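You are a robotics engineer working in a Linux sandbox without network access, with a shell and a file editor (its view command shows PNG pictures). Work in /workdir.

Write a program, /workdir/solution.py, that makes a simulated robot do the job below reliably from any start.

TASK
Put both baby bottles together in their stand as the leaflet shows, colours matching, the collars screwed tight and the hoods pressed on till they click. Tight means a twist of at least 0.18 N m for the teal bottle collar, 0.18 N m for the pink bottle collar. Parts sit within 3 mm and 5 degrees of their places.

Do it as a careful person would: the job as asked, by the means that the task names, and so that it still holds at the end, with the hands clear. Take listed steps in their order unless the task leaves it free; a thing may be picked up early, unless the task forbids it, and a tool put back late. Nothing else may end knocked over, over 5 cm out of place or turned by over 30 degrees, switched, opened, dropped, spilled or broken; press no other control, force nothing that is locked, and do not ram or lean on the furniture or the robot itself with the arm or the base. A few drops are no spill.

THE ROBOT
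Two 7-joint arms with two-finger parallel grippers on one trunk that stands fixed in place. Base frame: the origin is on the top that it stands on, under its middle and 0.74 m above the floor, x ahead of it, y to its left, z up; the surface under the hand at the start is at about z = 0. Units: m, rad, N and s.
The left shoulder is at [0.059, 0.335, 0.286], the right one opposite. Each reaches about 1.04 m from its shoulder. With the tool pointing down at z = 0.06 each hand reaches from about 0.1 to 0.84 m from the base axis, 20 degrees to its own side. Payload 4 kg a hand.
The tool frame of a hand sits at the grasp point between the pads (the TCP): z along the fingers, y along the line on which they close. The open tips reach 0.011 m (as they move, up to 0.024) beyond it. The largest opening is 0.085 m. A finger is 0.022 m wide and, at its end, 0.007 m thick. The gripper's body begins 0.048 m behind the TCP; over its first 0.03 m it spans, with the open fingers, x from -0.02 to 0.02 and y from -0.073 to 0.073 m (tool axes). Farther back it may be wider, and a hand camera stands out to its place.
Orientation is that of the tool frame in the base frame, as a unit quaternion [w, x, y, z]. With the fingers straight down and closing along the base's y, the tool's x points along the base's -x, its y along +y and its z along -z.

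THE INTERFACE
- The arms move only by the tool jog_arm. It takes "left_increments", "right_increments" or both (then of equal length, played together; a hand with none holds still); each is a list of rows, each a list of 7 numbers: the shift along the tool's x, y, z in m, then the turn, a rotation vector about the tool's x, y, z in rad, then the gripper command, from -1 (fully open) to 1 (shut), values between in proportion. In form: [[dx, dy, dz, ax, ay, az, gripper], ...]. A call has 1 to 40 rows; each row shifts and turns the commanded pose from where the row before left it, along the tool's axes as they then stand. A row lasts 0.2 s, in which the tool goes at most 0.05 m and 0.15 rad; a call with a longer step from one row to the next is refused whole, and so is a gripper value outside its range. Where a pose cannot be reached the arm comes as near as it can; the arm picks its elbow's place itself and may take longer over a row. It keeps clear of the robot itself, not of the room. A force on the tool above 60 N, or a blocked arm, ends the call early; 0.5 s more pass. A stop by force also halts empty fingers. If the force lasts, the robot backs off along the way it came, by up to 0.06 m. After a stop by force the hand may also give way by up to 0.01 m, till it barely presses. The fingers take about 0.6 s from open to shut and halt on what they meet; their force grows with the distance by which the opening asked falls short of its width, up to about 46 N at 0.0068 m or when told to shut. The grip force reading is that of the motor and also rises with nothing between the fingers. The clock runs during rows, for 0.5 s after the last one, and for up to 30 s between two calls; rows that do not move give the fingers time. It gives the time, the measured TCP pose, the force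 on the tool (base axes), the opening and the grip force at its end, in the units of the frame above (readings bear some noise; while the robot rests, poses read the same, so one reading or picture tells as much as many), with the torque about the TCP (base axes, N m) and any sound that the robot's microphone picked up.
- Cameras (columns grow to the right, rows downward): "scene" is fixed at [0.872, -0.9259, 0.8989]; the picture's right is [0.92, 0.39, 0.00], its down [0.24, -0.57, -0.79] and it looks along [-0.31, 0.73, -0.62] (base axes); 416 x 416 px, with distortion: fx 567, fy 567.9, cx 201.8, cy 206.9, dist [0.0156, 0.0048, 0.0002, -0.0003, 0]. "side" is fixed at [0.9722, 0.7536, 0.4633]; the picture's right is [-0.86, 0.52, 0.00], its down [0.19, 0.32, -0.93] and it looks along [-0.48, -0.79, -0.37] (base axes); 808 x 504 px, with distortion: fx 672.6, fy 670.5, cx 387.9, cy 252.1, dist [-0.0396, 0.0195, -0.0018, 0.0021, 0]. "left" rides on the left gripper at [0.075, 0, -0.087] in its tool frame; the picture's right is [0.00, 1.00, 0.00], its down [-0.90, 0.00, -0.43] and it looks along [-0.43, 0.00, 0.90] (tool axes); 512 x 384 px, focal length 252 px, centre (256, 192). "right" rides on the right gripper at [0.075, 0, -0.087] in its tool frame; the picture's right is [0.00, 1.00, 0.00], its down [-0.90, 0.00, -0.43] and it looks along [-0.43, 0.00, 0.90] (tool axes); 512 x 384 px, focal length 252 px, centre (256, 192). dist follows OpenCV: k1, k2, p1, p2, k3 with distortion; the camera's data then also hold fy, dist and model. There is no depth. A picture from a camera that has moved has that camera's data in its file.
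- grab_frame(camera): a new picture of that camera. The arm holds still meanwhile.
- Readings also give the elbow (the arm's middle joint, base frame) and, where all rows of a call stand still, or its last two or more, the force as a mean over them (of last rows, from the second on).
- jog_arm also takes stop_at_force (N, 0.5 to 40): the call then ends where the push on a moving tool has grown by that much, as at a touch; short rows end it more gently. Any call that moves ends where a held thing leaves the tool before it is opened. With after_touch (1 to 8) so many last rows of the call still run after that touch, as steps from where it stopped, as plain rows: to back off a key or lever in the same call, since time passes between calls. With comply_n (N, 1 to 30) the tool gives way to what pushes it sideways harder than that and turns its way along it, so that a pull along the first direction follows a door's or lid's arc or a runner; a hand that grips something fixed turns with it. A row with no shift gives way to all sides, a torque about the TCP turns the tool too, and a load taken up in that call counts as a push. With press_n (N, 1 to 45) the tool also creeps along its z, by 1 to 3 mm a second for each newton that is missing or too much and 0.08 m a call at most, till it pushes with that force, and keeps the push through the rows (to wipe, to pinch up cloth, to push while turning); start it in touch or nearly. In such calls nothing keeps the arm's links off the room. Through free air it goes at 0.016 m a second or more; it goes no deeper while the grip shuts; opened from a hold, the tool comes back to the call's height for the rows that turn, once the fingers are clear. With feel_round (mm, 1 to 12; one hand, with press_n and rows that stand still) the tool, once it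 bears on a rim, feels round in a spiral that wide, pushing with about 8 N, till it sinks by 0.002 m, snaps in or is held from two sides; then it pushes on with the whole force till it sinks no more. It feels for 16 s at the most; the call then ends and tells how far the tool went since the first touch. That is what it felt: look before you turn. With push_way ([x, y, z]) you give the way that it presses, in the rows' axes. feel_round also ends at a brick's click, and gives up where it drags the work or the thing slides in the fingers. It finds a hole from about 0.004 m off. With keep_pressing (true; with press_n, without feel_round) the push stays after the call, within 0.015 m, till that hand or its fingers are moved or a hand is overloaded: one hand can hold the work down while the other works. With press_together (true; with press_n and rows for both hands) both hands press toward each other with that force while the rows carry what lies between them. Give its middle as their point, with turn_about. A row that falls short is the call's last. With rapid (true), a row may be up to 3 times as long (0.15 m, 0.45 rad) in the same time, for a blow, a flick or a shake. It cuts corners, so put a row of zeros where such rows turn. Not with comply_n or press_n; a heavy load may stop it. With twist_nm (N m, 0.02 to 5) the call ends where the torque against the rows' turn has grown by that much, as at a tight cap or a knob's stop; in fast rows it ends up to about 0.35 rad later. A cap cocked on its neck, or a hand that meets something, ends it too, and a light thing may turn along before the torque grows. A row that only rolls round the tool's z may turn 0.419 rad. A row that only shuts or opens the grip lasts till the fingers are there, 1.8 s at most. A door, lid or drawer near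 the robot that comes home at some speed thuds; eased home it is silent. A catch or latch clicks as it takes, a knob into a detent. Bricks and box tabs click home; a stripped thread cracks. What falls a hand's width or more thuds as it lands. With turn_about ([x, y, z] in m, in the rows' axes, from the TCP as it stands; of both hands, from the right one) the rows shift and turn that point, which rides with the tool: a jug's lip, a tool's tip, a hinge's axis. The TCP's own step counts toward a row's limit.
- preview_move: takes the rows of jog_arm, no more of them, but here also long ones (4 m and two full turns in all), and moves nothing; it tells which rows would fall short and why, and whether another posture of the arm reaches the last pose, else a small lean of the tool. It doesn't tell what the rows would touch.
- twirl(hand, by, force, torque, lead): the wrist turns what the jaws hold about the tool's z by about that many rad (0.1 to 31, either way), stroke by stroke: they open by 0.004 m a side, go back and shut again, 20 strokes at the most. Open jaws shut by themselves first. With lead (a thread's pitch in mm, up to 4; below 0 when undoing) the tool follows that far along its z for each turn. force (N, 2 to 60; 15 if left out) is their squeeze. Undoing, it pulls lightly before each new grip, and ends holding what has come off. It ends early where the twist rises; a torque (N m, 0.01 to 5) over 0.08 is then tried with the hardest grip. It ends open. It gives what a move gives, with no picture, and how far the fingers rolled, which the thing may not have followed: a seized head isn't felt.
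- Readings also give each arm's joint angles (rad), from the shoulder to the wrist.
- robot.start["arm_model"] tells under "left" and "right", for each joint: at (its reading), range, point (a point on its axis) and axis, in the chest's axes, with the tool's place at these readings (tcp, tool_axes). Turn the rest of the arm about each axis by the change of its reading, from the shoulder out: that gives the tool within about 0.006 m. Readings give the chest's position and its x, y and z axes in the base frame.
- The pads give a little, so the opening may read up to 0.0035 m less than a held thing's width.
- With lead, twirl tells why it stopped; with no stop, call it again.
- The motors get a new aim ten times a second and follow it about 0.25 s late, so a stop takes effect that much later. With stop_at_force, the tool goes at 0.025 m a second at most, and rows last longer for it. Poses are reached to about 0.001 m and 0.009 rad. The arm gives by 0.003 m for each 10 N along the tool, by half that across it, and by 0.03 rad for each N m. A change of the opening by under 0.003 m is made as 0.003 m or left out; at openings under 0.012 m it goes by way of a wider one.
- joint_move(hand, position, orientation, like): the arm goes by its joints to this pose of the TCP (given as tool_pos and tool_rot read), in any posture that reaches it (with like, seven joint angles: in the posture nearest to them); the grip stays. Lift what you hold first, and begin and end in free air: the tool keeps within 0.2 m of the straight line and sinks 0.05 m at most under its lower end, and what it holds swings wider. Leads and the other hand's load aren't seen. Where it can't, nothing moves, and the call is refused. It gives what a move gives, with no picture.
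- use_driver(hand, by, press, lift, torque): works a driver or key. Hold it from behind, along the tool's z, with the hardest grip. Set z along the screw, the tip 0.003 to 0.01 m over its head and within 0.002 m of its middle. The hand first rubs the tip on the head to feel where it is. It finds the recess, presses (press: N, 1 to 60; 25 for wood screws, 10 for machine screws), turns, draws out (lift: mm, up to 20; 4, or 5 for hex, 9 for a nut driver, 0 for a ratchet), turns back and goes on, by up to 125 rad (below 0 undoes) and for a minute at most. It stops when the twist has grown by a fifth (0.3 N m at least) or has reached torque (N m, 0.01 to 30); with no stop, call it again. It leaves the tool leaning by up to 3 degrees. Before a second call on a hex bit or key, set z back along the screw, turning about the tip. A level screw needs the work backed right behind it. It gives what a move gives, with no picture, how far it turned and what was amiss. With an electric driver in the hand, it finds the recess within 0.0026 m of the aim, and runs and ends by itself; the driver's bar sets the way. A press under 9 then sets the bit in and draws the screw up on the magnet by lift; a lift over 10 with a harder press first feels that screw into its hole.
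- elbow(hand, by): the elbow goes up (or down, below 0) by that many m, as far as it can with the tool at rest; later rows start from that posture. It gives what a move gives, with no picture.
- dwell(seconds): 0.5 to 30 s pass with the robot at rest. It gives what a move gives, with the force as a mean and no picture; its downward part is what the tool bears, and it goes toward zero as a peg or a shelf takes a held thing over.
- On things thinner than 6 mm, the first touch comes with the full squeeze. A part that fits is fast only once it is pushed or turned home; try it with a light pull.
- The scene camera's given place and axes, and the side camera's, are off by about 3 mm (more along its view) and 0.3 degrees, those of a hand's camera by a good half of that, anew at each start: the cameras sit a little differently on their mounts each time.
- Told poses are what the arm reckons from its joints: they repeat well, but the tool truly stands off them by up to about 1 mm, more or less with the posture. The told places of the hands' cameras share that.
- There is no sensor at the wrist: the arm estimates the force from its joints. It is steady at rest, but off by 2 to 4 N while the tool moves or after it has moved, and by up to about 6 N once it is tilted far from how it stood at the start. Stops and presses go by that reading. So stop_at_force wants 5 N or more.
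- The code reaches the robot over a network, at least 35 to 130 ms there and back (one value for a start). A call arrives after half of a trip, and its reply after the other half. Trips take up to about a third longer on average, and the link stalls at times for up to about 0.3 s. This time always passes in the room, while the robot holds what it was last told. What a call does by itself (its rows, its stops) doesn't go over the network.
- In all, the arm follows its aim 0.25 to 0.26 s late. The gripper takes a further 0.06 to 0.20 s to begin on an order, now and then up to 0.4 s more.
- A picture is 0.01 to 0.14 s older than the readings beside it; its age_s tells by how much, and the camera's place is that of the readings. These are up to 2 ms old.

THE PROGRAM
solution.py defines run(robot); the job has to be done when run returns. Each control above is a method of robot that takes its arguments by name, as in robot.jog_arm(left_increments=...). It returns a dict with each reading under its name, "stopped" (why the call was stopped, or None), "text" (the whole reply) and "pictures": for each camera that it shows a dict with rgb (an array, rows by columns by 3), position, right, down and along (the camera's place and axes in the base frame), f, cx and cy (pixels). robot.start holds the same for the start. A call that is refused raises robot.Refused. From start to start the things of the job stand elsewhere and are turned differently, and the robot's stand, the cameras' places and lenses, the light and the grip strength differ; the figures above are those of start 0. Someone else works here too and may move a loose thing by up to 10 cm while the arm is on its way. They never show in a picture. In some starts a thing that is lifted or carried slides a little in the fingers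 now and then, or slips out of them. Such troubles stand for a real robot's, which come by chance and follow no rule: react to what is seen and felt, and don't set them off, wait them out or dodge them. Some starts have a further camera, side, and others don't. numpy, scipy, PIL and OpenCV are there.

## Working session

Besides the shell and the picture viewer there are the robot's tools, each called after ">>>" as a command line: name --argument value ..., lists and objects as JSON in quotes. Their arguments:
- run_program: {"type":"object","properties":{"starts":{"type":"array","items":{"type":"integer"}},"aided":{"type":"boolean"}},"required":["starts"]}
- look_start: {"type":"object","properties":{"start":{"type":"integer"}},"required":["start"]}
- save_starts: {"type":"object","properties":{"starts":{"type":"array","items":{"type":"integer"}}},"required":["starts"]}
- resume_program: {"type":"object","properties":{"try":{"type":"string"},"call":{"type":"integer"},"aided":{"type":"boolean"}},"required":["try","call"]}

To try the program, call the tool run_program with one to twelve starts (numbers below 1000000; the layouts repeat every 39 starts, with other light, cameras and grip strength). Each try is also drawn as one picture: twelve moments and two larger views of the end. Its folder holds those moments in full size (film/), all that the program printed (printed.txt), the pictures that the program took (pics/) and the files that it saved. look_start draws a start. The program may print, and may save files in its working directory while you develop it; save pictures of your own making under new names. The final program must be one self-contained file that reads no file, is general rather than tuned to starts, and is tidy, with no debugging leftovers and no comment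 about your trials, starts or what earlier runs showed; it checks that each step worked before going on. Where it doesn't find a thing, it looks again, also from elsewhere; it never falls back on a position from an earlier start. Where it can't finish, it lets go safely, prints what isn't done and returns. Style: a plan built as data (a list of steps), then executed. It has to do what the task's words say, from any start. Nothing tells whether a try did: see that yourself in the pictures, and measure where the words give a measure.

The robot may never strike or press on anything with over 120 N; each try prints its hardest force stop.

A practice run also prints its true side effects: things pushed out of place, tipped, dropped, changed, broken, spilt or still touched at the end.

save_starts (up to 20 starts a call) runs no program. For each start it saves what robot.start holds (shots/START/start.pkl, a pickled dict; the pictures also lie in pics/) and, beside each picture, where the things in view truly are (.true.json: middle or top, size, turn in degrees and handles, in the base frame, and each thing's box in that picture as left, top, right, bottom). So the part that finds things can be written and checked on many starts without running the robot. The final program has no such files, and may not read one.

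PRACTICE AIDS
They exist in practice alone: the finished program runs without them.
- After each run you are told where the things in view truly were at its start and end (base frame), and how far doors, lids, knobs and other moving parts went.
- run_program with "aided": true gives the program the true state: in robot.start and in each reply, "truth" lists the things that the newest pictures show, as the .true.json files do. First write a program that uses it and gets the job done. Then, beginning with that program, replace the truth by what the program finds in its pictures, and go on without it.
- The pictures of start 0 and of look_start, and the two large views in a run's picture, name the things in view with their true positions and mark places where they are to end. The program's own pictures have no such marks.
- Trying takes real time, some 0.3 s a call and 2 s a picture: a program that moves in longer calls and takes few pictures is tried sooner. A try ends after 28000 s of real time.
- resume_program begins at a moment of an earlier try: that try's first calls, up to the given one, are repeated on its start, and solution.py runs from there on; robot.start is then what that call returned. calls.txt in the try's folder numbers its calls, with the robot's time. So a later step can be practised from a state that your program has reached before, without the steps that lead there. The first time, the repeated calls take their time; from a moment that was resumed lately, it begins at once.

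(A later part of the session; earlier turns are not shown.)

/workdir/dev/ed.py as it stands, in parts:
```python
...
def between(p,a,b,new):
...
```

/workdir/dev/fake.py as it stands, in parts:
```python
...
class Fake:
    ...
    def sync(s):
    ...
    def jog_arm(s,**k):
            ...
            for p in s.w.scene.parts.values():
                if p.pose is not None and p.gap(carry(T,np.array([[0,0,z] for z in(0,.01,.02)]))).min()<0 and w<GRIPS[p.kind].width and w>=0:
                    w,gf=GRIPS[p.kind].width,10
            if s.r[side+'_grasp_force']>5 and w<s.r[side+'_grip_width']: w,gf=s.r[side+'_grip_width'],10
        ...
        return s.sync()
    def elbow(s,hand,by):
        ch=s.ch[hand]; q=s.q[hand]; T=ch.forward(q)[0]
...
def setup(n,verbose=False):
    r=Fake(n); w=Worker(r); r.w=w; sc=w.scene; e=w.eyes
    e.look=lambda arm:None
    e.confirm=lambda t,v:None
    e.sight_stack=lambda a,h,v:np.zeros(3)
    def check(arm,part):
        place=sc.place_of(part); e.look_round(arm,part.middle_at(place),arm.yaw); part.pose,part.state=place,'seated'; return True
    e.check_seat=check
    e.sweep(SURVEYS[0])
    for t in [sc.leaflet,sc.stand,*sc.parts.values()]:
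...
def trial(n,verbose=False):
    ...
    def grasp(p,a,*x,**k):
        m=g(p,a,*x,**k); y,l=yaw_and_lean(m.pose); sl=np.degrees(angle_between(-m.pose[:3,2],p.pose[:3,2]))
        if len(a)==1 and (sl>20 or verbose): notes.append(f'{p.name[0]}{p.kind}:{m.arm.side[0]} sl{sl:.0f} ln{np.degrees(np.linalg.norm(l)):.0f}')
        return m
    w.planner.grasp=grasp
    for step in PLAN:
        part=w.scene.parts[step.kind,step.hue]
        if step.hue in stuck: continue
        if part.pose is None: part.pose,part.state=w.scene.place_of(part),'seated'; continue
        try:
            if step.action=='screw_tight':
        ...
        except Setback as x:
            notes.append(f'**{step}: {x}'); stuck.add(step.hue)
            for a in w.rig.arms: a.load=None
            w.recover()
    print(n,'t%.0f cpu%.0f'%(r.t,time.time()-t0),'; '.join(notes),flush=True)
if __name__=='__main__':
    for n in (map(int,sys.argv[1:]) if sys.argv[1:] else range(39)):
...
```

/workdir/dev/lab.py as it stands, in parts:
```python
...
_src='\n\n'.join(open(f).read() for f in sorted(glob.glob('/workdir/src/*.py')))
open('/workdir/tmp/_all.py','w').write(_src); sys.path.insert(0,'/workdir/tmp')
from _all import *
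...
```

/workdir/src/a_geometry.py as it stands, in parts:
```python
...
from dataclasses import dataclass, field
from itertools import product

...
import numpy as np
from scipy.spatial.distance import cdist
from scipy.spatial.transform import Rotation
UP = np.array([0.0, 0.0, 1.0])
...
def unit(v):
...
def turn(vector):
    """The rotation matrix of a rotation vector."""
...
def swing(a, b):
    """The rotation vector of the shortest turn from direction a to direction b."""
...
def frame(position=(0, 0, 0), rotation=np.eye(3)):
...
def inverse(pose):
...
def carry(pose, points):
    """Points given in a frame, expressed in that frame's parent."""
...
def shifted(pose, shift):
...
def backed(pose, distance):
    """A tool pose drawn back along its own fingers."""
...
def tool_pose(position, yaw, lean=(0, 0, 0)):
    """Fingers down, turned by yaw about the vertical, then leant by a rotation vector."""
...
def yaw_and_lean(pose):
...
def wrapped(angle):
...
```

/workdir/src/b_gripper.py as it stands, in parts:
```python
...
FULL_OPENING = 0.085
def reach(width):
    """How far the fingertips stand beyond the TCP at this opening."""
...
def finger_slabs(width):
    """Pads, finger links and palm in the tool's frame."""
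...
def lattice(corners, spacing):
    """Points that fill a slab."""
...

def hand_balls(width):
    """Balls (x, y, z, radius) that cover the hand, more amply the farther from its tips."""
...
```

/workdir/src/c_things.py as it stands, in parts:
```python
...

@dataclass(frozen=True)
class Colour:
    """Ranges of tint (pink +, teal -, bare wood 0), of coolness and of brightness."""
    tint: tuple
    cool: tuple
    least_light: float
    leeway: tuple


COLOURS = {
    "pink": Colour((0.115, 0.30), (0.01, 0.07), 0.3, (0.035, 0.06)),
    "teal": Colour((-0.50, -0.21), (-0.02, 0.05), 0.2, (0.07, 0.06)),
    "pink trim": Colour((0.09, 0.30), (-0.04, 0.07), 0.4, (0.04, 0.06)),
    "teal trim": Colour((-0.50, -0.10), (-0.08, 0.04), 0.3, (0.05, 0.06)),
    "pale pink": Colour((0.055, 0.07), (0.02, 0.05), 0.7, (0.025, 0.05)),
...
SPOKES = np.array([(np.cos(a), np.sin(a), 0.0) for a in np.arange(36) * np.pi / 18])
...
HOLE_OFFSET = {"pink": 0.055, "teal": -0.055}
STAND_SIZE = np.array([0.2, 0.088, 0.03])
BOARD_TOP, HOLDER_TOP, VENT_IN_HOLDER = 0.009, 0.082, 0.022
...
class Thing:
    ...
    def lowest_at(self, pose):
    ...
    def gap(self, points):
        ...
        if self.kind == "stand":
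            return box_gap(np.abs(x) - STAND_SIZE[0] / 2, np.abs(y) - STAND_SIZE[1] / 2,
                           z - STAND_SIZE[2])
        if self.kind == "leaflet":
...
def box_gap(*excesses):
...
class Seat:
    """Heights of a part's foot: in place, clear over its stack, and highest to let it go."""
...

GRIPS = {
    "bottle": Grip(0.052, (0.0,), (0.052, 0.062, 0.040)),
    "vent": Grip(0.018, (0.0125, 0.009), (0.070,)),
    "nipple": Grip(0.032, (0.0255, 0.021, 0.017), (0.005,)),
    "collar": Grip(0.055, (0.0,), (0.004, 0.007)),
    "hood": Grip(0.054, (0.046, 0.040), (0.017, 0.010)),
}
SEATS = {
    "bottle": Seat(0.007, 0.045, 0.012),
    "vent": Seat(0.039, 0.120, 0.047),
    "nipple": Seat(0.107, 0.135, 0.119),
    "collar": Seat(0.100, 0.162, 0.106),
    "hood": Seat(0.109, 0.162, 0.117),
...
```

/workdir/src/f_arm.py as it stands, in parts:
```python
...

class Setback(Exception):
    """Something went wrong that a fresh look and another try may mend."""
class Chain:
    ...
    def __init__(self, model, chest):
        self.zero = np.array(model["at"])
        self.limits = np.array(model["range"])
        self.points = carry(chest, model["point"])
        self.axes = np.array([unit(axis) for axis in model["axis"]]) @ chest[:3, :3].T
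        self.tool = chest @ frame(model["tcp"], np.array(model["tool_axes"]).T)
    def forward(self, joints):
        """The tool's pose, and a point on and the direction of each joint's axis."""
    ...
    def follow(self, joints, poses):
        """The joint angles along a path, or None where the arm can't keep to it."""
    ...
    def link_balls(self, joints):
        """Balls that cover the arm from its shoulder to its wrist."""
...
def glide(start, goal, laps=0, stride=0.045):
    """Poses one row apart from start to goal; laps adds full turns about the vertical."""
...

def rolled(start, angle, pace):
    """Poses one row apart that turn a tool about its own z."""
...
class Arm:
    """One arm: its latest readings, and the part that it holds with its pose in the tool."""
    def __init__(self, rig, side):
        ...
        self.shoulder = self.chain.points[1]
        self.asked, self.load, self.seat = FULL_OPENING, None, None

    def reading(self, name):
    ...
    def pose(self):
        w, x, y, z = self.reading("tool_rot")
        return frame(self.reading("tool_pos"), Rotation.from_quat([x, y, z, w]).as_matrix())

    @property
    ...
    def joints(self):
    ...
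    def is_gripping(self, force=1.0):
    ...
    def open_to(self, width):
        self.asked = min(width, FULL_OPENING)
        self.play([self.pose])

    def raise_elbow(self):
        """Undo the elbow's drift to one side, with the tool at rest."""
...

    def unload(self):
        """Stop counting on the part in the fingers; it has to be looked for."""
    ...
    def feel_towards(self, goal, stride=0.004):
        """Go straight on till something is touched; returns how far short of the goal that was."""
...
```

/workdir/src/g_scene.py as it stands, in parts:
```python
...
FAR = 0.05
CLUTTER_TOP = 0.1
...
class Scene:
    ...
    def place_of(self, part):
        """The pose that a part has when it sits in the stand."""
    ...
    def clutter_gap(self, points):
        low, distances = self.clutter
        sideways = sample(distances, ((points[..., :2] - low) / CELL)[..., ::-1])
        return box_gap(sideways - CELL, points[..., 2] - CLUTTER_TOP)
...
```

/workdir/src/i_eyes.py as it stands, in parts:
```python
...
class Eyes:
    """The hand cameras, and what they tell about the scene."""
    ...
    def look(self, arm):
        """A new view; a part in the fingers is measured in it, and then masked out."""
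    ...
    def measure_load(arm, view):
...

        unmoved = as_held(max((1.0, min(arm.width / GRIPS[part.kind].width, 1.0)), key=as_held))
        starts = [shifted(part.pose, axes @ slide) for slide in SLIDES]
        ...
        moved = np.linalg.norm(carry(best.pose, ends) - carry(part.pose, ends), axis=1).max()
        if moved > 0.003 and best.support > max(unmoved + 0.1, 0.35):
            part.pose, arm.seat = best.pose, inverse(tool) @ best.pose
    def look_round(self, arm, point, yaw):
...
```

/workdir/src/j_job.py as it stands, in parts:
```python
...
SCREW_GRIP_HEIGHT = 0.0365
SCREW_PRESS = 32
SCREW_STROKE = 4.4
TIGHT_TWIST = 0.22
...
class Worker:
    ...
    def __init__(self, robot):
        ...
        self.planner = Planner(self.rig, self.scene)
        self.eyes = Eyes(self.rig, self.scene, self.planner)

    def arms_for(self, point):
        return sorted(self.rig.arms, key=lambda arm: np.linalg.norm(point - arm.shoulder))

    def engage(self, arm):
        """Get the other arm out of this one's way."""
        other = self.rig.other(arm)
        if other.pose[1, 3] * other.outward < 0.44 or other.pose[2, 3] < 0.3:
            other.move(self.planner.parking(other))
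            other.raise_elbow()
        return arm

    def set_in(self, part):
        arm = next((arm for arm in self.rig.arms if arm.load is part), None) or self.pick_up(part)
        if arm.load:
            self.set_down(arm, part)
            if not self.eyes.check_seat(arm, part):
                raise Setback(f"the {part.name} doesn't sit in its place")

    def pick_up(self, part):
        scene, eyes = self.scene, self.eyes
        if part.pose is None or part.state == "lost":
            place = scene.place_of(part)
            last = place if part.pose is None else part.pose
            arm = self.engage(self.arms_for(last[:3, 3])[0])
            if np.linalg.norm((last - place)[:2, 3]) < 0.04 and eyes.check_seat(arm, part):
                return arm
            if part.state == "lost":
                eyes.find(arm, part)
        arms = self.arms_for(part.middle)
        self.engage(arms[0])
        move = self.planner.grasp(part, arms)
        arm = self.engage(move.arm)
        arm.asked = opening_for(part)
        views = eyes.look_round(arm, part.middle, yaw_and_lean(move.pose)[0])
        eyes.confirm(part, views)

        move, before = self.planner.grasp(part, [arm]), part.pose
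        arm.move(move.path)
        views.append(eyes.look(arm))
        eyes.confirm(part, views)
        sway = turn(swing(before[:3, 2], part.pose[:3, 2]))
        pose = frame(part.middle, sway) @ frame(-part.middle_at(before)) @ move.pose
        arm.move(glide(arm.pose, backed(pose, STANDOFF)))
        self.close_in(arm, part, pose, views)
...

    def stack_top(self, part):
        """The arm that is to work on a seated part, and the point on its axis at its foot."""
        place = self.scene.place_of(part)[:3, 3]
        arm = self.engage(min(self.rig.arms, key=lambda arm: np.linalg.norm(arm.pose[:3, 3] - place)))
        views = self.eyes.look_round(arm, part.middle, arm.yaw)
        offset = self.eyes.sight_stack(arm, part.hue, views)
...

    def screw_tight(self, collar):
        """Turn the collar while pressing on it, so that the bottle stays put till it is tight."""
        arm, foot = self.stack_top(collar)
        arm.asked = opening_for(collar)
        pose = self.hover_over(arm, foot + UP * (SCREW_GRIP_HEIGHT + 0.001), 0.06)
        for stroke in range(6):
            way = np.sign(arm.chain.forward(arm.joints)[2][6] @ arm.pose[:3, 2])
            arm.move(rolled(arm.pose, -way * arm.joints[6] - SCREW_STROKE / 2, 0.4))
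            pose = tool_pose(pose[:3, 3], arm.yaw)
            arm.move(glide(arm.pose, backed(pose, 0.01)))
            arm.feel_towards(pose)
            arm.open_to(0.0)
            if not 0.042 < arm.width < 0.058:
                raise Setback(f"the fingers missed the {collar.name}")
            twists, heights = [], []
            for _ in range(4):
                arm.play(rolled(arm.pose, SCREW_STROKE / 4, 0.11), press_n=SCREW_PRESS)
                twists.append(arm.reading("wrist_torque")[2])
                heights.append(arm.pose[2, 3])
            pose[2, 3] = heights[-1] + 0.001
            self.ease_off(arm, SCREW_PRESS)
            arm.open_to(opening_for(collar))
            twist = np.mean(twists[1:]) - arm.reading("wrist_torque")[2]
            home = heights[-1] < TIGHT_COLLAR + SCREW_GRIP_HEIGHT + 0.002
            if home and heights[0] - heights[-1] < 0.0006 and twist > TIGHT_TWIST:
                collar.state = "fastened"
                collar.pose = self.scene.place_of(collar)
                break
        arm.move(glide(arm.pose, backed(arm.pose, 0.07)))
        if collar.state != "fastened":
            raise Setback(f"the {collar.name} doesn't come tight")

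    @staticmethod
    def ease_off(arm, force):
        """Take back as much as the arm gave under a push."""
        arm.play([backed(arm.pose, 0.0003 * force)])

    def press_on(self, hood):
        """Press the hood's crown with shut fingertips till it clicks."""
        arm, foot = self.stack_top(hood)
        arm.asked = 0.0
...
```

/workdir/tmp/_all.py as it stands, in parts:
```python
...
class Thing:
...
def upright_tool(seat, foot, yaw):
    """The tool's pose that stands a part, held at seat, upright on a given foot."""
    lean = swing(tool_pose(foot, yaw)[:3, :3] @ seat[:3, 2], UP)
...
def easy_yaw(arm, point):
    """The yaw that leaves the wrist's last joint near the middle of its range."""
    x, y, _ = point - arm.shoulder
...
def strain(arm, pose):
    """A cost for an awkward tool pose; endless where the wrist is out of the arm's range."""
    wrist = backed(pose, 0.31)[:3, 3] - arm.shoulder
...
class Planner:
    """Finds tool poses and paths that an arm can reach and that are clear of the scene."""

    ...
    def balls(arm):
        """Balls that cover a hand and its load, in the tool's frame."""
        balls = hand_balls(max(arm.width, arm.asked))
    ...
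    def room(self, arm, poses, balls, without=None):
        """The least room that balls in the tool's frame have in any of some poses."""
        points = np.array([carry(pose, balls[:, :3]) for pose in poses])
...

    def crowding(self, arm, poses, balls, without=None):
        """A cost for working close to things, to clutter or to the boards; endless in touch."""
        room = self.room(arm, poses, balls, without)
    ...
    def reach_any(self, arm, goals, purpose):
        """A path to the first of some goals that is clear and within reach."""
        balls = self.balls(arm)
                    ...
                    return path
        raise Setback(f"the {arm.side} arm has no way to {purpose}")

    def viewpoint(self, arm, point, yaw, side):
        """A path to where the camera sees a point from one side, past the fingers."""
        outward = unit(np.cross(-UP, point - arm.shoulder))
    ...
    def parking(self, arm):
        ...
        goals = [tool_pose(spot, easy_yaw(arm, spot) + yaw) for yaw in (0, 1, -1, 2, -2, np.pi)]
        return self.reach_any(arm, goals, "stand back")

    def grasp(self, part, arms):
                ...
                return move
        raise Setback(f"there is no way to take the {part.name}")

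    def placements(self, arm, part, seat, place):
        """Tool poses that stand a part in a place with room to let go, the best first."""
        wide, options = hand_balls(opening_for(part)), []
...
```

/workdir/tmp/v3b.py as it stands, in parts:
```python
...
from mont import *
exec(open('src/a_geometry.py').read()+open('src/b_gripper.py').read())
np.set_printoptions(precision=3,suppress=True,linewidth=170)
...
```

```bash
cd /workdir && cp -r src src_ctx3
python3 - <<'E'
from dev.ed import *
# ---- things
between('src/c_things.py','@dataclass(frozen=True)\nclass Grip:','@dataclass(frozen=True)\nclass Seat','''@dataclass(frozen=True)
class Grip:
    """How a part is held from above: its width there, and heights for the fingertips.

    Squeezes are tried in turn till it is held. Waists are (height, width) pairs where it
    can be taken from any side, to be handed over.
    """
    width: float
    tips: tuple
    squeezes: tuple
    waists: tuple


''')
between('src/c_things.py','GRIPS = {','SEATS = {','''GRIPS = {
    "bottle": Grip(0.052, (0.052, 0.062, 0.040), (0.02,),
                   ((0.028, 0.052), (0.012, 0.052), (0.045, 0.052), (0.065, 0.052))),
    "vent": Grip(0.018, (0.070,), (0.0055, 0.009), ((0.061, 0.041),)),
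    "nipple": Grip(0.032, (0.005,), (0.0065, 0.011, 0.015), ((0.002, 0.041),)),
    "collar": Grip(0.055, (0.004, 0.007), (0.02,), ((0.007, 0.055),)),
    "hood": Grip(0.054, (0.017, 0.010), (0.008, 0.014), ((0.012, 0.054), (0.026, 0.053))),
}
''')
sub('src/c_things.py','"collar": Seat(0.100, 0.162, 0.106)','"collar": Seat(0.100, 0.162, 0.109)')
sub('src/c_things.py','''            return box_gap(np.abs(x) - STAND_SIZE[0] / 2, np.abs(y) - STAND_SIZE[1] / 2,
                           z - STAND_SIZE[2])''','''            length, width, _ = STAND_SIZE / 2 - STAND_CORNER
            sideways = box_gap(np.abs(x) - length, np.abs(y) - width) - STAND_CORNER
            return box_gap(sideways, z - STAND_SIZE[2])''')
sub('src/c_things.py','STAND_SIZE = np.array([0.2, 0.088, 0.03])','STAND_SIZE, STAND_CORNER = np.array([0.2, 0.088, 0.03]), 0.015')
sub('src/a_geometry.py','from scipy.spatial.distance import cdist','from scipy.spatial import cKDTree\nfrom scipy.spatial.distance import cdist')
sub('src/a_geometry.py','from itertools import product','from functools import lru_cache\nfrom itertools import islice, product')
sub('src/b_gripper.py','def hand_balls(width):','@lru_cache(maxsize=64)\ndef hand_balls(width):')
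# ---- arm
sub('src/f_arm.py','''        self.limits = np.array(model["range"])
''','''        self.limits = np.array(model["range"])
        self.limits[3, 0] = LEAST_ELBOW_BEND
''')
sub('src/f_arm.py','class Setback(Exception):','''LEAST_ELBOW_BEND = 0.25
EASY_POSTURE = np.array([0.0, 0.45, 0.0, 1.3, 0.0, 1.4, 0.0])


class Setback(Exception):''')
between('src/f_arm.py','    def raise_elbow(self):','    def unload','''    def square_up(self):
        """Undo the drift of the elbow to one side, with the tool in free air."""
        if abs(self.joints[2]) > 0.35 or self.joints[1] < 0:
            like = EASY_POSTURE.copy()
            like[[0, 6]] = wrapped(self.joints[0] + self.joints[2]), self.joints[6]
            with suppress(self.rig.robot.Refused):
                self.rig.reply = self.rig.robot.joint_move(
                    hand=self.side, position=self.reading("tool_pos").tolist(),
                    orientation=self.reading("tool_rot").tolist(), like=like.tolist())

    def grip(self, part, girth):
        """Shut the fingers till they hold a part; returns whether they do."""
        for squeeze in GRIPS[part.kind].squeezes:
            if not self.is_gripping(2.0):
                self.open_to(girth - squeeze)
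        self.girth = girth
        return self.is_gripping()

''')
sub('src/f_arm.py','self.asked, self.load, self.seat = FULL_OPENING, None, None','self.asked, self.load, self.seat, self.girth = FULL_OPENING, None, None, 0.0')
E
cat > src/h_planner.py <<'E'
# ---------------------------------------------------------------- planning moves

CAMERA = np.array([0.075, 0.0, -0.087])
SAFE_FLOOR = 0.115
STANDOFF, LIFT, PARTING = 0.055, 0.075, 0.14
PLAY = 0.02
SLANTS = np.radians([0, 12, -12, 24, -24, 36, -36, 46, -46, 56, -56])
STEEP_SLANTS = np.radians(np.arange(60, 301, 15))
YAWS = np.radians(np.arange(0, 360, 15))
HANDOVER_COST = 1.3
# Ways to straddle a part: the play between it and the open fingers, an offset, and a cost.
STRADDLES = ((PLAY, 0, 0), (0.012, 0, 0.3), (PLAY, 0.007, 0.4), (PLAY, -0.007, 0.4),
             (0.012, 0.004, 0.7), (0.012, -0.004, 0.7), (0.007, 0, 0.9))


@dataclass(eq=False)
class Hold:
    """A tool's pose in a part's frame, the part's width there, and a cost."""
    pose: np.ndarray
    girth: float
    cost: float


@dataclass
class Move:
    """Where an arm is to work, how it holds the part there, and the path to near it."""
    arm: Arm
    pose: np.ndarray
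    hold: Hold = None
    opening: float = FULL_OPENING
    path: list = None


def spun(pose, yaw):
    return pose @ frame(rotation=turn(UP * yaw))


def hold_at(part, height, slant, tip, girth, cost):
    """A hold with a point of the pads, given from their tip, on the part's axis; if it fits."""
    pose = tool_pose(UP * height, 0, [0, slant, 0]) @ frame(np.subtract(tip, UP * reach(girth)))
    palm = carry(part.pose @ pose, lattice(finger_slabs(0)[-1], 0.01))
    return [Hold(pose, girth, cost)] if part.gap(palm).min() > 0.002 else []


def top_holds(part):
    """Holds from which a part can be stood up; the pads' lower corner keeps its height."""
    grip = GRIPS[part.kind]
    for (rank, tips), slant in product(enumerate(grip.tips), SLANTS):
        sine, cosine = np.sin(slant), np.cos(slant)
        aside, back = 0.006 * sine, 0.003 + 0.009 * sine ** 2
        height = tips + (0.011 - abs(aside)) * abs(sine) + back * cosine
        yield from hold_at(part, height, slant, (aside, 0, back), grip.width,
                           0.15 * rank + 0.3 * bool(slant) + slant ** 2)


def side_holds(part):
    """Holds from the side or from below, after which a part has to change hands."""
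    for (rank, (height, girth)), slant in product(enumerate(GRIPS[part.kind].waists), STEEP_SLANTS):
        for depth, cost in ((0.008, 0), (0.004, 0.2)):
            yield from hold_at(part, height, slant, (0, 0, depth), girth, 0.15 * rank + cost)


def upright_tool(seat, foot, yaw):
    """The tool's pose that stands a part, held at seat, upright on a given foot."""
    lean = swing(tool_pose(foot, yaw)[:3, :3] @ seat[:3, 2], UP)
    pose = tool_pose(foot, yaw, lean)
    return shifted(pose, -pose[:3, :3] @ seat[:3, 3])


def easy_yaw(arm, point):
    """The yaw that leaves the wrist's last joint near the middle of its range."""
    x, y, _ = point - arm.shoulder
    return np.arctan2(y, x) + np.pi


def strain(arm, pose, most_lean=1.25):
    """A cost for an awkward tool pose; endless where the wrist is out of the arm's range."""
    stretch = np.linalg.norm(backed(pose, 0.31)[:3, 3] - arm.shoulder)
    if not 0.27 < stretch < 0.715 or -pose[2, 2] < np.cos(most_lean):
        return np.inf
    yaw, lean = yaw_and_lean(pose)
    nearby = np.linalg.norm((arm.pose - pose)[:2, 3]) < 0.16
    turns = np.abs(wrapped(yaw - np.array([easy_yaw(arm, pose[:3, 3]), arm.yaw])))
    return turns @ [0.1, 0.15 * nearby] + lean @ lean + 10 * max(stretch - 0.68, 0)


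def swept(pose, girth, distance):
    """The balls of a hand that opens from a part and draws back."""
    stages = [(girth, 0)] + [(girth + PLAY, back) for back in np.linspace(0, distance, 5)]
    return np.vstack([np.c_[carry(backed(pose, back), hand_balls(width)[:, :3]),
                            hand_balls(width)[:, 3]] for width, back in stages])


def apart(balls, others):
    distances, nearest = cKDTree(others[:, :3]).query(balls[:, :3])
    return (distances - balls[:, 3] - others[nearest, 3]).min()


class Planner:
    """Finds tool poses and paths that an arm can reach and that are clear of the scene."""

    def __init__(self, rig, scene):
        self.rig, self.scene = rig, scene

    @staticmethod
    def balls(arm):
        """Balls that cover a hand and its load, in the tool's frame."""
        if not arm.load:
            return hand_balls(max(arm.width, arm.asked))
        points = carry(arm.seat, np.vstack(arm.load.solids)[::3])
        return np.vstack([hand_balls(arm.width), np.c_[points, np.full(len(points), 0.002)]])

    def gap(self, arm, points, without=None):
        other, gaps = self.rig.other(arm), self.scene.gap(points, without)
        hand = carry(other.pose, [(0.02, 0, z) for z in (-0.24, -0.17, -0.1, -0.03)])
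        balls = np.vstack([other.chain.link_balls(other.joints), np.c_[hand, np.full(4, 0.09)]])
        distances = cdist(points.reshape(-1, 3), balls[:, :3]) - balls[:, 3]
        return np.minimum(gaps, distances.min(axis=1).reshape(gaps.shape))

    def room(self, arm, poses, balls, without=None):
        """The least room that balls in the tool's frame have in any of some poses."""
        points = np.array([carry(pose, balls[:, :3]) for pose in poses])
        return (self.gap(arm, points, without) - balls[:, 3]).min()

    def room_in_clutter(self, poses, balls):
        points = np.array([carry(pose, balls[:, :3]) for pose in poses])
        return (self.scene.clutter_gap(points) - balls[:, 3]).min()

    def crowding(self, arm, poses, balls, without=None):
        """A cost for working close to things, to clutter or to the boards; endless in touch."""
        if self.room(arm, poses[:1], balls[::4], without) < -0.002:
            return np.inf
        room, clutter = self.room(arm, poses, balls, without), self.room_in_clutter(poses, balls)
        low = max(BOARD_TOP + 0.003 - carry(poses[0], balls[:, :3])[:, 2].min(), 0)
        return (np.inf if room < -0.002 else
                40 * max(0.012 - room, 0) + np.clip(80 * (0.008 - clutter), 0, 1.5) + 30 * low)

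    def can_follow(self, arm, path):
        trail = arm.chain.follow(arm.joints, path)
        if trail is None:
            return False
        links = np.vstack([arm.chain.link_balls(joints)[3:] for joints in trail[::2] + trail[-1:]])
        return self.gap(arm, links[:, :3]).min() > FAR - 1e-6

    @staticmethod
    def waypoints(arm, goal, balls):
        """Ways to a goal: straight, over the top of things, or by a place near the shoulder."""
        def raised(pose, floor):
            return shifted(pose, UP * max(floor - carry(pose, balls[:, :3])[:, 2].min(), 0))

        start = arm.pose
        step = inverse(start) @ goal
        if np.linalg.norm(step[:3, 3]) < 0.12 and np.trace(step[:3, :3]) > 2.9:
            yield [start], [goal]
        for floor in (SAFE_FLOOR, 0.18, 0.29):
            yield [start, raised(start, floor)], [raised(goal, floor), goal]
        for floor, end, ends in product((0.18, 0.29), (start, goal), (SAFE_FLOOR, 0.0)):
            spot = arm.shoulder + 0.42 * unit((end[:3, 3] - arm.shoulder) * [1, 1, 0])
            hubs = [raised(tool_pose(spot * [1, 1, 0], yaw_and_lean(pose)[0]), floor)
                    for pose in (start, goal)]
            yield [start, raised(start, ends), hubs[0]], [hubs[1], raised(goal, ends), goal]

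    def route(self, arm, goal, onward=()):
        """A clear path to a goal, after which the arm can go onward; or None."""
        balls, ends = self.balls(arm), [arm.pose, goal]
        wanted = min(0.015, self.room(arm, ends, balls) - 0.002)
        wanted_in_clutter = min(0.005, self.room_in_clutter(ends, balls) - 0.005)
        for outward, inward in self.waypoints(arm, goal, balls):
            for across in sorted((glide(outward[-1], inward[0], n) for n in (0, 1, -1)), key=len):
                path = through(outward) + across + through(inward)
                if (self.can_follow(arm, path + list(onward))
                        and self.room(arm, path, balls) > wanted
                        and self.room_in_clutter(path, balls) > wanted_in_clutter):
                    return path
        return None

    def reach_any(self, arm, goals, purpose):
        """A path to the first of some goals that is clear and within reach."""
        balls = self.balls(arm)
        for goal in goals:
            if strain(arm, goal) < np.inf and self.room(arm, [goal], balls) > 0.012:
                path = self.route(arm, goal)
                if path:
                    return path
        raise Setback(f"the {arm.side} arm has no way to {purpose}")

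    def viewpoint(self, arm, point, yaw, side):
        """A path to where the camera sees a point from one side, past the fingers."""
        outward = unit(np.cross(-UP, point - arm.shoulder))
        ray, points = unit([-0.15, 0.42 * side, 1]), self.balls(arm)[:, :3]
        goals = []
        for lean, turned, distance in product((0, -0.4, 0.4, -0.7), (0, 0.8, -0.8, 1.6, -1.6, np.pi),
                                              (0.2, 0.24, 0.28, 0.33, 0.4)):
            pose = tool_pose((0, 0, 0), yaw + turned, -outward * lean)
            pose = shifted(pose, point - carry(pose, CAMERA + ray * distance))
            if carry(pose, points)[:, 2].min() > SAFE_FLOOR:
                goals.append(pose)
        return self.reach_any(arm, goals, "look")

    def parking(self, arm):
        spots = [np.array([ahead, 0.46 * arm.outward, 0.34]) for ahead in (0.44, 0.3)]
        goals = [tool_pose(spot, easy_yaw(arm, spot) + yaw)
                 for spot, yaw in product(spots, (0, 1, -1, 2, -2, np.pi))]
        return self.reach_any(arm, goals, "stand back")

    def grasp(self, part, arms):
        """The best grasp of a part from which it can get to its place."""
        options, onward_costs = [], {}
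        holds = [(hold, 0) for hold in top_holds(part)]
        holds += [(hold, HANDOVER_COST) for hold in side_holds(part)]
        for (hold, extra), yaw, (rank, arm) in product(holds, YAWS, enumerate(arms)):
            pose = spun(part.pose, yaw) @ hold.pose
            cost = hold.cost + extra + 0.6 * rank + strain(arm, pose)
            for play, offset, worse in STRADDLES if cost < np.inf else ():
                move = Move(arm, shifted(pose, pose[:3, 1] * offset), hold, hold.girth + play)
                options.append((cost + worse, len(options), "crowding", extra, move))
        heapq.heapify(options)
        while options and options[0][0] < np.inf:
            cost, index, pending, extra, move = heapq.heappop(options)
            arm, pose, hold = move.arm, move.pose, move.hold
            if pending == "crowding":
                cost += self.grasp_crowding(part, move)
                heapq.heappush(options, (cost, index, "sequel", extra, move))
            elif pending == "sequel":
                if (arm, hold) not in onward_costs:
                    onward_costs[arm, hold] = self.sequel_cost(arm, part, hold)
                heapq.heappush(options, (cost - extra + onward_costs[arm, hold], index, "", 0, move))
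            else:
                start = backed(pose, STANDOFF)
                move.path = self.route(arm, start, through([start, pose, shifted(pose, UP * LIFT)]))
                if move.path:
                    return move
        raise Setback(f"there is no way to take the {part.name}")

    def grasp_crowding(self, part, move):
        arm, pose, wide = move.arm, move.pose, hand_balls(move.opening)
        if carry(pose, wide[:, :3])[:, 2].min() < min(part.lowest_at(part.pose), BOARD_TOP) + 0.002:
            return np.inf
        cost = self.crowding(arm, [pose] + glide(pose, backed(pose, STANDOFF), stride=0.02), wide, part)
        blocked = cost == np.inf or self.room(arm, [pose], hand_balls(move.hold.girth), part) < -0.002
        return np.inf if blocked else cost

    def sequel_cost(self, arm, part, hold):
        """What it takes to get a part to its place once it is held like this."""
        seat = inverse(hold.pose)
        if self.placements(arm, part, seat, self.scene.place_of(part)):
            return 0
        return HANDOVER_COST if any(self.handovers(arm, part, hold)) else np.inf

    def lift(self, arm):
        """A path up for a part just gripped; a lying one first comes clear of what it touches."""
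        balls, best = self.balls(arm), (-np.inf, None)
        lying = abs(arm.load.pose[2, 2]) < 0.8
        for shift in [np.zeros(3)] + list(SPOKES[::3] * 0.02 + UP * 0.006) * bool(lying):
            aside = shifted(arm.pose, shift + UP * 0.004)
            path = glide(aside, shifted(aside, UP * LIFT), stride=0.02)
            merit = min(self.room(arm, [aside] + path, balls), 0.004) - 0.05 * np.linalg.norm(shift)
            best = max(best, (merit, [aside] + path), key=lambda option: option[0])
        return best[1]

    def placements(self, arm, part, seat, place):
        """Tool poses that stand a part in a place with room to let go, the best first."""
        wide, options = hand_balls(GRIPS[part.kind].width + PLAY), []
        rise = UP * (SEATS[part.kind].clear - SEATS[part.kind].home)
        for yaw in YAWS if -seat[2, 2] > np.cos(max(SLANTS) + 0.15) else ():
            pose = upright_tool(seat, place[:3, 3], yaw)
            cost = max(strain(arm, pose), strain(arm, shifted(pose, rise)))
            if cost < np.inf:
                poses = [pose, shifted(pose, rise / 2), backed(pose, 0.03)]
                options.append((cost + self.crowding(arm, poses, wide, part), pose))
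        return [pose for cost, pose in sorted(options, key=lambda o: o[0]) if cost < np.inf]

    def placement(self, arm, place):
        """How to bring a held part to a place, with a path to where it hangs clear; or None."""
        seat = SEATS[arm.load.kind]
        for pose in self.placements(arm, arm.load, arm.seat, place):
            start = shifted(pose, UP * (seat.clear - seat.home))
            path = self.route(arm, start, through([start, pose, backed(pose, STANDOFF)]))
            if path:
                return Move(arm, pose, path=path)
        return None

    def handovers(self, giver, part, hold):
        """Pairs of a pose in which to offer a part, and the hold that the other hand takes."""
        taker, place = self.rig.other(giver), self.scene.place_of(part)
        giving = swept(hold.pose, hold.girth, 0.08)
        for top in sorted(top_holds(part), key=lambda top: top.cost):
            takes = [Hold(spun(np.eye(4), yaw) @ top.pose, top.girth, top.cost) for yaw in YAWS]
            rooms = [min(apart(swept(take.pose, take.girth, 0.08), giving), 0.015) for take in takes]
            if max(rooms) > 0.002 and self.placements(taker, part, inverse(top.pose), place):
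                takes = [take for take, room in zip(takes, rooms) if room > max(rooms) - 0.001]
                yield from islice(self.meetings(giver, part, hold, takes), 8)

    def meetings(self, giver, part, hold, takes):
        """Poses in mid-air where both arms are at ease with a part between them."""
        taker, options = self.rig.other(giver), []
        middle = carry(inverse(hold.pose), UP * part.height / 2)
        for spot, lean, yaw, take in product(MEETING_SPOTS, (0, 0.4, 0.8, 1.2, 1.5), YAWS, takes):
            pose = tool_pose((0, 0, 0), yaw, [-lean * giver.outward, 0, 0])
            pose = shifted(pose, spot - carry(pose, middle))
            other = pose @ inverse(hold.pose) @ take.pose
            if other[1, 2] * giver.outward > -0.1:
                cost = strain(giver, pose, 1.6) + strain(taker, other, 1.6) + 2 * spot[2]
                options.append((cost, pose, other, take))
        for cost, pose, other, take in sorted(options, key=lambda option: option[0]):
            hands = [swept(pose, hold.girth, PARTING), swept(other, take.girth, PARTING)]
            points = np.vstack(hands)[::3, :3]
            if cost < np.inf and points[:, 2].min() > SAFE_FLOOR and self.scene.gap(points, part).min() > 0.025:
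                yield pose, take
E
python3 - <<'E'
from dev.ed import *
sub('src/h_planner.py','HANDOVER_COST = 1.3\n','HANDOVER_COST = 1.3\nMEETING_SPOTS = np.array([(0.47, 0, 0.2), (0.47, 0, 0.27), (0.56, 0, 0.24)])\n')
sub('src/f_arm.py','def rolled(start','''def through(poses):
    """Poses one row apart along a line of waypoints."""
    return [pose for start, goal in zip(poses, poses[1:]) if not np.allclose(start, goal)
            for pose in glide(start, goal)]


def rolled(start''')
sub('src/g_scene.py','''        low, distances = self.clutter
''','''        if self.clutter is None:
            return points[..., 2] - CLUTTER_TOP
        low, distances = self.clutter
''')
E
```

```text
(no output)
```

```bash
cd /workdir && python3 - <<'E'
from dev.ed import *
sub('src/h_planner.py','product((0, -0.4, 0.4, -0.7),','product((0, 0.4, -0.4, 0.7),')
sub('src/h_planner.py','-outward * lean)','outward * lean)')
sub('src/f_arm.py','''        w, x, y, z = self.reading("tool_rot")
        return frame(self.reading("tool_pos"), Rotation.from_quat([x, y, z, w]).as_matrix())
''','''        w, *vector = self.reading("tool_rot")
        angle = 2 * np.arctan2(np.linalg.norm(vector), w)
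        return frame(self.reading("tool_pos"), turn(unit(vector) * angle))
''')
sub('src/f_arm.py','''    def unload(self):''','''    def take(self, part, seat):
        self.load, self.seat, part.state = part, seat, "held"

    def unload(self):''')
sub('src/f_arm.py','self.asked = min(width, FULL_OPENING)\n','self.asked = float(np.clip(width, 0, FULL_OPENING))\n')
sub('src/i_eyes.py','arm.width / GRIPS[part.kind].width','arm.width / arm.girth')
sub('src/i_eyes.py','''        if moved > 0.003 and best.support > max(unmoved + 0.1, 0.35):''','''        if moved > 0.006 and best.support > max(unmoved + 0.25, 0.45):''')
between('src/j_job.py','    def engage(self, arm):','    def stack_top','''    def engage(self, arm):
        """Get the other arm out of this one's way."""
        other = self.rig.other(arm)
        if other.pose[1, 3] * other.outward < 0.44 or other.pose[2, 3] < 0.3:
            other.move(self.planner.parking(other))
            other.square_up()
        return arm

    def set_in(self, part):
        arm = next((arm for arm in self.rig.arms if arm.load is part), None) or self.pick_up(part)
        if arm.load:
            if not self.planner.placement(self.engage(arm), self.scene.place_of(part)):
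                arm = self.engage(self.hand_over(arm))
            self.set_down(arm, part)
            if not self.eyes.check_seat(arm, part):
                raise Setback(f"the {part.name} doesn't sit in its place")

    def pick_up(self, part):
        scene, eyes = self.scene, self.eyes
        if part.pose is None or part.state == "lost":
            place = scene.place_of(part)
            last = place if part.pose is None else part.pose
            arm = self.engage(self.arms_for(last[:3, 3])[0])
            if np.linalg.norm((last - place)[:2, 3]) < 0.04 and eyes.check_seat(arm, part):
                return arm
            if part.state == "lost":
                eyes.find(arm, part)
        arms = self.arms_for(part.middle)
        self.engage(arms[0])
        move = self.planner.grasp(part, arms)
        arm = self.engage(move.arm)
        arm.asked = FULL_OPENING
        views = eyes.look_round(arm, part.middle, yaw_and_lean(move.pose)[0])
        eyes.confirm(part, views)

        move, before = self.planner.grasp(part, [arm]), part.pose
        arm.asked = move.opening
        arm.move(move.path)
        eyes.confirm(part, views + [eyes.look(arm)])
        sway = turn(swing(before[:3, 2], part.pose[:3, 2]))
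        pose = frame(part.middle, sway) @ frame(-part.middle_at(before)) @ move.pose
        self.origins[part] = part.pose
        self.close_on(arm, part, pose, move.hold)
        eyes.look(arm)
        arm.move(self.planner.lift(arm))
        return arm

    def close_on(self, arm, part, pose, hold):
        """Bring the open fingers round a part, and grip it."""
        arm.move(glide(arm.pose, backed(pose, STANDOFF)))
        if arm.feel_towards(pose, stride=0.005) > 0.003:
            tips = [(0, side * (arm.width / 2 + 0.005), reach(arm.width)) for side in (1, -1)]
            self.scene.bumps += [(x, y, 0.008, z) for x, y, z in carry(arm.pose, tips)]
            raise Setback(f"the fingers met something beside the {part.name}")
        if not arm.grip(part, hold.girth):
            raise Setback(f"the fingers met no {part.name}")
        miss = inverse(arm.pose) @ pose
        miss[1, 3] = 0
        arm.take(part, miss @ inverse(hold.pose))

    def hand_over(self, giver):
        """Pass a part to the other hand, which takes it from above."""
        part, taker, planner = giver.load, self.rig.other(giver), self.planner
        for pose, hold in planner.handovers(giver, part, Hold(inverse(giver.seat), giver.girth, 0)):
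            path = planner.route(giver, pose, glide(pose, backed(pose, PARTING)))
            if path and planner.approach(taker, pose @ giver.seat @ hold.pose):
                break
        else:
            raise Setback(f"there is no way to hand the {part.name} over")
        giver.move(path)
        self.eyes.look(giver)
        path = planner.approach(taker, part.pose @ hold.pose)
        if not path:
            raise Setback(f"the {taker.side} arm has no way to the {part.name}")
        taker.asked = hold.girth + PLAY
        taker.move(path)
        self.eyes.look(giver)
        self.close_on(taker, part, part.pose @ hold.pose, hold)
        giver.load = None
        self.draw_back(giver, PARTING)
        return taker

    def set_down(self, arm, part):
        scene, eyes, seat = self.scene, self.eyes, SEATS[part.kind]
        place = scene.place_of(part)
        top = place[:3, 3] + UP * (seat.clear - seat.home - 0.015)
        views = eyes.look_round(arm, top, yaw_and_lean(self.way_to(arm, place).pose)[0])
        offset = eyes.sight_stack(arm, part.hue, views)
        hover = self.lower_onto(arm, shifted(scene.place_of(part), offset))
        if part.pose[2, 3] > seat.release:
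            arm.move(glide(arm.pose, hover))
            raise Setback(f"the {part.name} doesn't go in")
        arm.unload()
        self.draw_back(arm, STANDOFF)

    def put_aside(self, arm):
        """Stand a held part where it was taken from."""
        part = arm.load
        origin = self.origins[part]
        foot = origin[:3, 3] if part.kind == "vent" else part.middle_at(origin) * [1, 1, 0]
        self.lower_onto(self.engage(arm), standing(foot))
        self.scene.put(arm.unload(), part.pose)
        self.draw_back(arm, STANDOFF)

    def way_to(self, arm, place):
        move = self.planner.placement(arm, place)
        if not move:
            raise Setback(f"there is no way to set the {arm.load.name} down")
        return move

    def lower_onto(self, arm, place):
        """Lower a held part onto a place till it touches; returns the tool's pose above it."""
        move, seat = self.way_to(arm, place), SEATS[arm.load.kind]
        arm.move(move.path)
        self.eyes.look(arm)
        pose = upright_tool(arm.seat, place[:3, 3], yaw_and_lean(move.pose)[0])
        hover = shifted(pose, UP * (seat.clear - seat.home))
        arm.move(glide(arm.pose, hover))
        arm.feel_towards(shifted(pose, -UP * 0.003), stride=0.003)
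        return hover

    @staticmethod
    def draw_back(arm, distance):
        arm.open_to(arm.girth + PLAY)
        arm.move(glide(arm.pose, backed(arm.pose, distance), stride=0.02))

''')
sub('src/j_job.py','''        self.eyes = Eyes(self.rig, self.scene, self.planner)
''','''        self.eyes = Eyes(self.rig, self.scene, self.planner)
        self.origins = {}
''')
sub('src/j_job.py','''        place = self.scene.place_of(part)[:3, 3]
        arm = self.engage(min(self.rig.arms, key=lambda arm: np.linalg.norm(arm.pose[:3, 3] - place)))
''','''        arm = self.engage(self.arms_for(part.middle)[0])
''')
sub('src/j_job.py','views = self.eyes.look_round(arm, part.middle, arm.yaw)','views = self.eyes.look_round(arm, part.middle, easy_yaw(arm, part.middle))')
between('src/j_job.py','    def screw_tight','    @staticmethod\n    def ease_off','''    def screw_tight(self, collar):
        """Turn the collar while pressing on it, so that the bottle stays put till it is tight."""
        arm, foot = self.stack_top(collar)
        arm.asked, press = GRIPS["collar"].width + PLAY, SCREW_PRESS
        spot = self.hover_over(arm, foot + UP * (SCREW_GRIP_HEIGHT + 0.001), 0.06)[:3, 3]
        for _ in range(MOST_STROKES):
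            way = np.sign(arm.chain.forward(arm.joints)[2][6] @ arm.pose[:3, 2])
            arm.move(rolled(arm.pose, -way * arm.joints[6] - SCREW_STROKE / 2, 0.17))
            self.grip_crown(arm, tool_pose(spot, arm.yaw))
            spot[2], sunk, twist = self.stroke(arm, press)
            arm.move(glide(arm.pose, tool_pose(spot + UP * 0.025, arm.yaw)))
            if sunk < 0.0006 and spot[2] < TIGHT_COLLAR + SCREW_GRIP_HEIGHT + 0.002:
                if twist > TIGHT_TWIST:
                    collar.state = "fastened"
                    collar.pose = self.scene.place_of(collar)
                    break
                press = min(press + 5, 42)
        arm.move(glide(arm.pose, backed(arm.pose, 0.045)))
        if collar.state != "fastened":
            raise Setback(f"the {collar.name} doesn't come tight")

    @staticmethod
    def grip_crown(arm, pose):
        """Grip the narrow top of a collar, with the fingertips just over its shoulder."""
        for _ in range(5):
            arm.move(glide(arm.pose, backed(pose, 0.01)))
            arm.feel_towards(pose)
            arm.open_to(COLLAR_CROWN - 0.009)
            gripping = arm.is_gripping()
            if gripping and abs(arm.width - COLLAR_CROWN) < 0.004:
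                return
            too_low = arm.width > COLLAR_CROWN
            arm.open_to(GRIPS["collar"].width + PLAY)
            pose = backed(pose, 0.002 if too_low else -0.003)
        raise Setback("the fingers missed the collar")

    def stroke(self, arm, press):
        """One turn of the wrist; returns the height reached, its late descent, and the twist."""
        twists, heights = [], []
        for _ in range(4):
            arm.play(rolled(arm.pose, SCREW_STROKE / 4, 0.11), press_n=press)
            twists.append(arm.reading("wrist_torque")[2])
            heights.append(arm.pose[2, 3])
        self.ease_off(arm, press)
        arm.open_to(GRIPS["collar"].width + PLAY)
        twist = np.mean(twists[1:]) - arm.reading("wrist_torque")[2]
        return heights[-1] + 0.001, heights[0] - heights[-1], twist

''')
sub('src/j_job.py','SCREW_PRESS = 32\n','COLLAR_CROWN = 0.047\nMOST_STROKES = 7\nSCREW_PRESS = 32\n')
sub('src/j_job.py','spot[2] < TIGHT_COLLAR + SCREW_GRIP_HEIGHT + 0.002','spot[2] < TIGHT_COLLAR + SCREW_GRIP_HEIGHT + 0.003')
sub('src/h_planner.py','''    def handovers(self''','''    def approach(self, arm, pose):
        """A path to where a hand can go straight on to a part that the other one holds."""
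        start = backed(pose, PARTING)
        return self.route(arm, start, glide(start, pose))

    def handovers(self''')
sub('src/j_job.py','''            stuck.add(step.hue)
''','''            stuck.add(step.hue)
            for arm in worker.rig.arms:
                if arm.load:
                    worker.attempt(worker.put_aside, arm)
''')
# fake
sub('dev/fake.py','    def elbow(s,hand,by):','''    def joint_move(s,hand,position,orientation,like):
        ch=s.ch[hand]; T=ch.forward(s.q[hand])[0]; q=np.array(like)
        for _ in range(60):
            tool,points,axes=ch.forward(q); J=np.vstack([np.cross(axes,tool[:3,3]-points).T,axes.T])
            e=np.r_[T[:3,3]-tool[:3,3],turn_vector(T[:3,:3]@tool[:3,:3].T)]; P=np.linalg.pinv(J)
            q=q+.5*P@e+(np.eye(7)-P@J)@(like-q)*.2
        s.q[hand]=wrapped(q); return s.sync()
    def elbow(s,hand,by):''')
sub('dev/fake.py',"""w<GRIPS[p.kind].width and w>=0:
                    w,gf=GRIPS[p.kind].width,10""","""w<s.girth and s.gripping==side:
                    w,gf=s.girth,10""")
sub('dev/fake.py',"    e.look=lambda arm:None\n","""    e.look=lambda arm:None
    r.gripping=None; r.girth=0
    for a in w.rig.arms:
        def grip(part,girth,a=a):
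            r.gripping,r.girth=a.side,girth; x=Arm.grip(a,part,girth); r.gripping=None; return x
        a.grip=grip
""")
sub('dev/fake.py',"    w.planner.grasp=grasp\n","""    w.planner.grasp=grasp
    h=w.hand_over
    def ho(a):
        p=a.load; b=h(a); notes.append(f'HANDOVER sl{np.degrees(np.arccos(-b.seat[2,2])):.0f} ln{np.degrees(np.arccos(-a.pose[2,2])):.0f}/{np.degrees(np.arccos(-b.pose[2,2])):.0f}'); return b
    w.hand_over=ho
""")
sub('dev/fake.py',"ln{np.degrees(np.linalg.norm(l)):.0f}')","ln{np.degrees(np.linalg.norm(l)):.0f} op{(m.opening-m.hold.girth)*1e3:.0f}')")
E
(timeout 550 python3 -m dev.fake 0 9 16 19 22 29 > tmp/fa.txt &) ; timeout 550 python3 -m dev.fake 11 17 21 23 34 32 > tmp/fb.txt; sleep 10; cat tmp/fa.txt tmp/fb.txt
```

```text
11 Traceback (most recent call last):
  File "/workdir/dev/fake.py", line 105, in <module>
    try: trial(n)
         ~~~~~^^^
  File "/workdir/dev/fake.py", line 79, in trial
    t0=time.time(); r,w=setup(n); notes=[]; stuck=set()
                        ~~~~~^^^
  File "/workdir/dev/fake.py", line 61, in setup
    r=Fake(n); w=Worker(r); r.w=w; sc=w.scene; e=w.eyes
  File "/workdir/dev/fake.py", line 9, in __init__
    chest=frame(s.start['chest position'],np.array(s.start['chest axes']).T)
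          ^^^^^
NameError: name 'frame' is not defined

17 Traceback (most recent call last):
  File "/workdir/dev/fake.py", line 105, in <module>
    try: trial(n)
         ~~~~~^^^
  File "/workdir/dev/fake.py", line 79, in trial
    t0=time.time(); r,w=setup(n); notes=[]; stuck=set()
                        ~~~~~^^^
  File "/workdir/dev/fake.py", line 61, in setup
    r=Fake(n); w=Worker(r); r.w=w; sc=w.scene; e=w.eyes
  File "/workdir/dev/fake.py", line 9, in __init__
    chest=frame(s.start['chest position'],np.array(s.start['chest axes']).T)
          ^^^^^
NameError: name 'frame' is not defined

21 Traceback (most recent call last):
  File "/workdir/dev/fake.py", line 105, in <module>
    try: trial(n)
         ~~~~~^^^
  File "/workdir/dev/fake.py", line 79, in trial
    t0=time.time(); r,w=setup(n); notes=[]; stuck=set()
                        ~~~~~^^^
  File "/workdir/dev/fake.py", line 61, in setup
    r=Fake(n); w=Worker(r); r.w=w; sc=w.scene; e=w.eyes
  File "/workdir/dev/fake.py", line 9, in __init__
    chest=frame(s.start['chest position'],np.array(s.start['chest axes']).T)
          ^^^^^
NameError: name 'frame' is not defined

23 Traceback (most recent call last):
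  File "/workdir/dev/fake.py", line 105, in <module>
    try: trial(n)
         ~~~~~^^^
  File "/workdir/dev/fake.py", line 79, in trial
    t0=time.time(); r,w=setup(n); notes=[]; stuck=set()
                        ~~~~~^^^
  File "/workdir/dev/fake.py", line 61, in setup
    r=Fake(n); w=Worker(r); r.w=w; sc=w.scene; e=w.eyes
  File "/workdir/dev/fake.py", line 9, in __init__
    chest=frame(s.start['chest position'],np.array(s.start['chest axes']).T)
          ^^^^^
NameError: name 'frame' is not defined

34 Traceback (most recent call last):
  File "/workdir/dev/fake.py", line 105, in <module>
    try: trial(n)
         ~~~~~^^^
  File "/workdir/dev/fake.py", line 79, in trial
    t0=time.time(); r,w=setup(n); notes=[]; stuck=set()
                        ~~~~~^^^
  File "/workdir/dev/fake.py", line 61, in setup
    r=Fake(n); w=Worker(r); r.w=w; sc=w.scene; e=w.eyes
  File "/workdir/dev/fake.py", line 9, in __init__
    chest=frame(s.start['chest position'],np.array(s.start['chest axes']).T)
          ^^^^^
NameError: name 'frame' is not defined

32 Traceback (most recent call last):
  File "/workdir/dev/fake.py", line 105, in <module>
    try: trial(n)
         ~~~~~^^^
  File "/workdir/dev/fake.py", line 79, in trial
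    t0=time.time(); r,w=setup(n); notes=[]; stuck=set()
                        ~~~~~^^^
  File "/workdir/dev/fake.py", line 61, in setup
    r=Fake(n); w=Worker(r); r.w=w; sc=w.scene; e=w.eyes
  File "/workdir/dev/fake.py", line 9, in __init__
    chest=frame(s.start['chest position'],np.array(s.start['chest axes']).T)
          ^^^^^
NameError: name 'frame' is not defined
```

```bash
cd /workdir && python3 - <<'E'
from dev.ed import *
sub('dev/lab.py',"open('/workdir/tmp/_all.py','w').write(_src);","import os; _t=f'/workdir/tmp/_all{os.getpid()}.txt'; _f=open(_t,'w'); _f.write(_src); _f.close(); os.replace(_t,'/workdir/tmp/_all.py');")
E
cat > dev/two.sh <<'E'
#!/bin/bash
# two.sh module starts... : run on 2 CPUs
m=$1; shift; a=(); b=(); i=0
for s in "$@"; do if (( i++ % 2 )); then b+=($s); else a+=($s); fi; done
export OMP_NUM_THREADS=1 OPENBLAS_NUM_THREADS=1
timeout 560 python3 -m $m ${a[@]} > tmp/fa.txt 2>&1 & timeout 560 python3 -m $m ${b[@]} > tmp/fb.txt 2>&1; wait
cat tmp/fa.txt tmp/fb.txt | cut -c1-400 | head -${N:-60}
E
chmod +x dev/two.sh; pgrep -f dev.fake; sleep 100; cat tmp/fa.txt; pgrep -f dev.fake
```

```text
4486
4488
0 t331 cpu46 pcollar:l sl36 ln36 op20
4486
4488
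```

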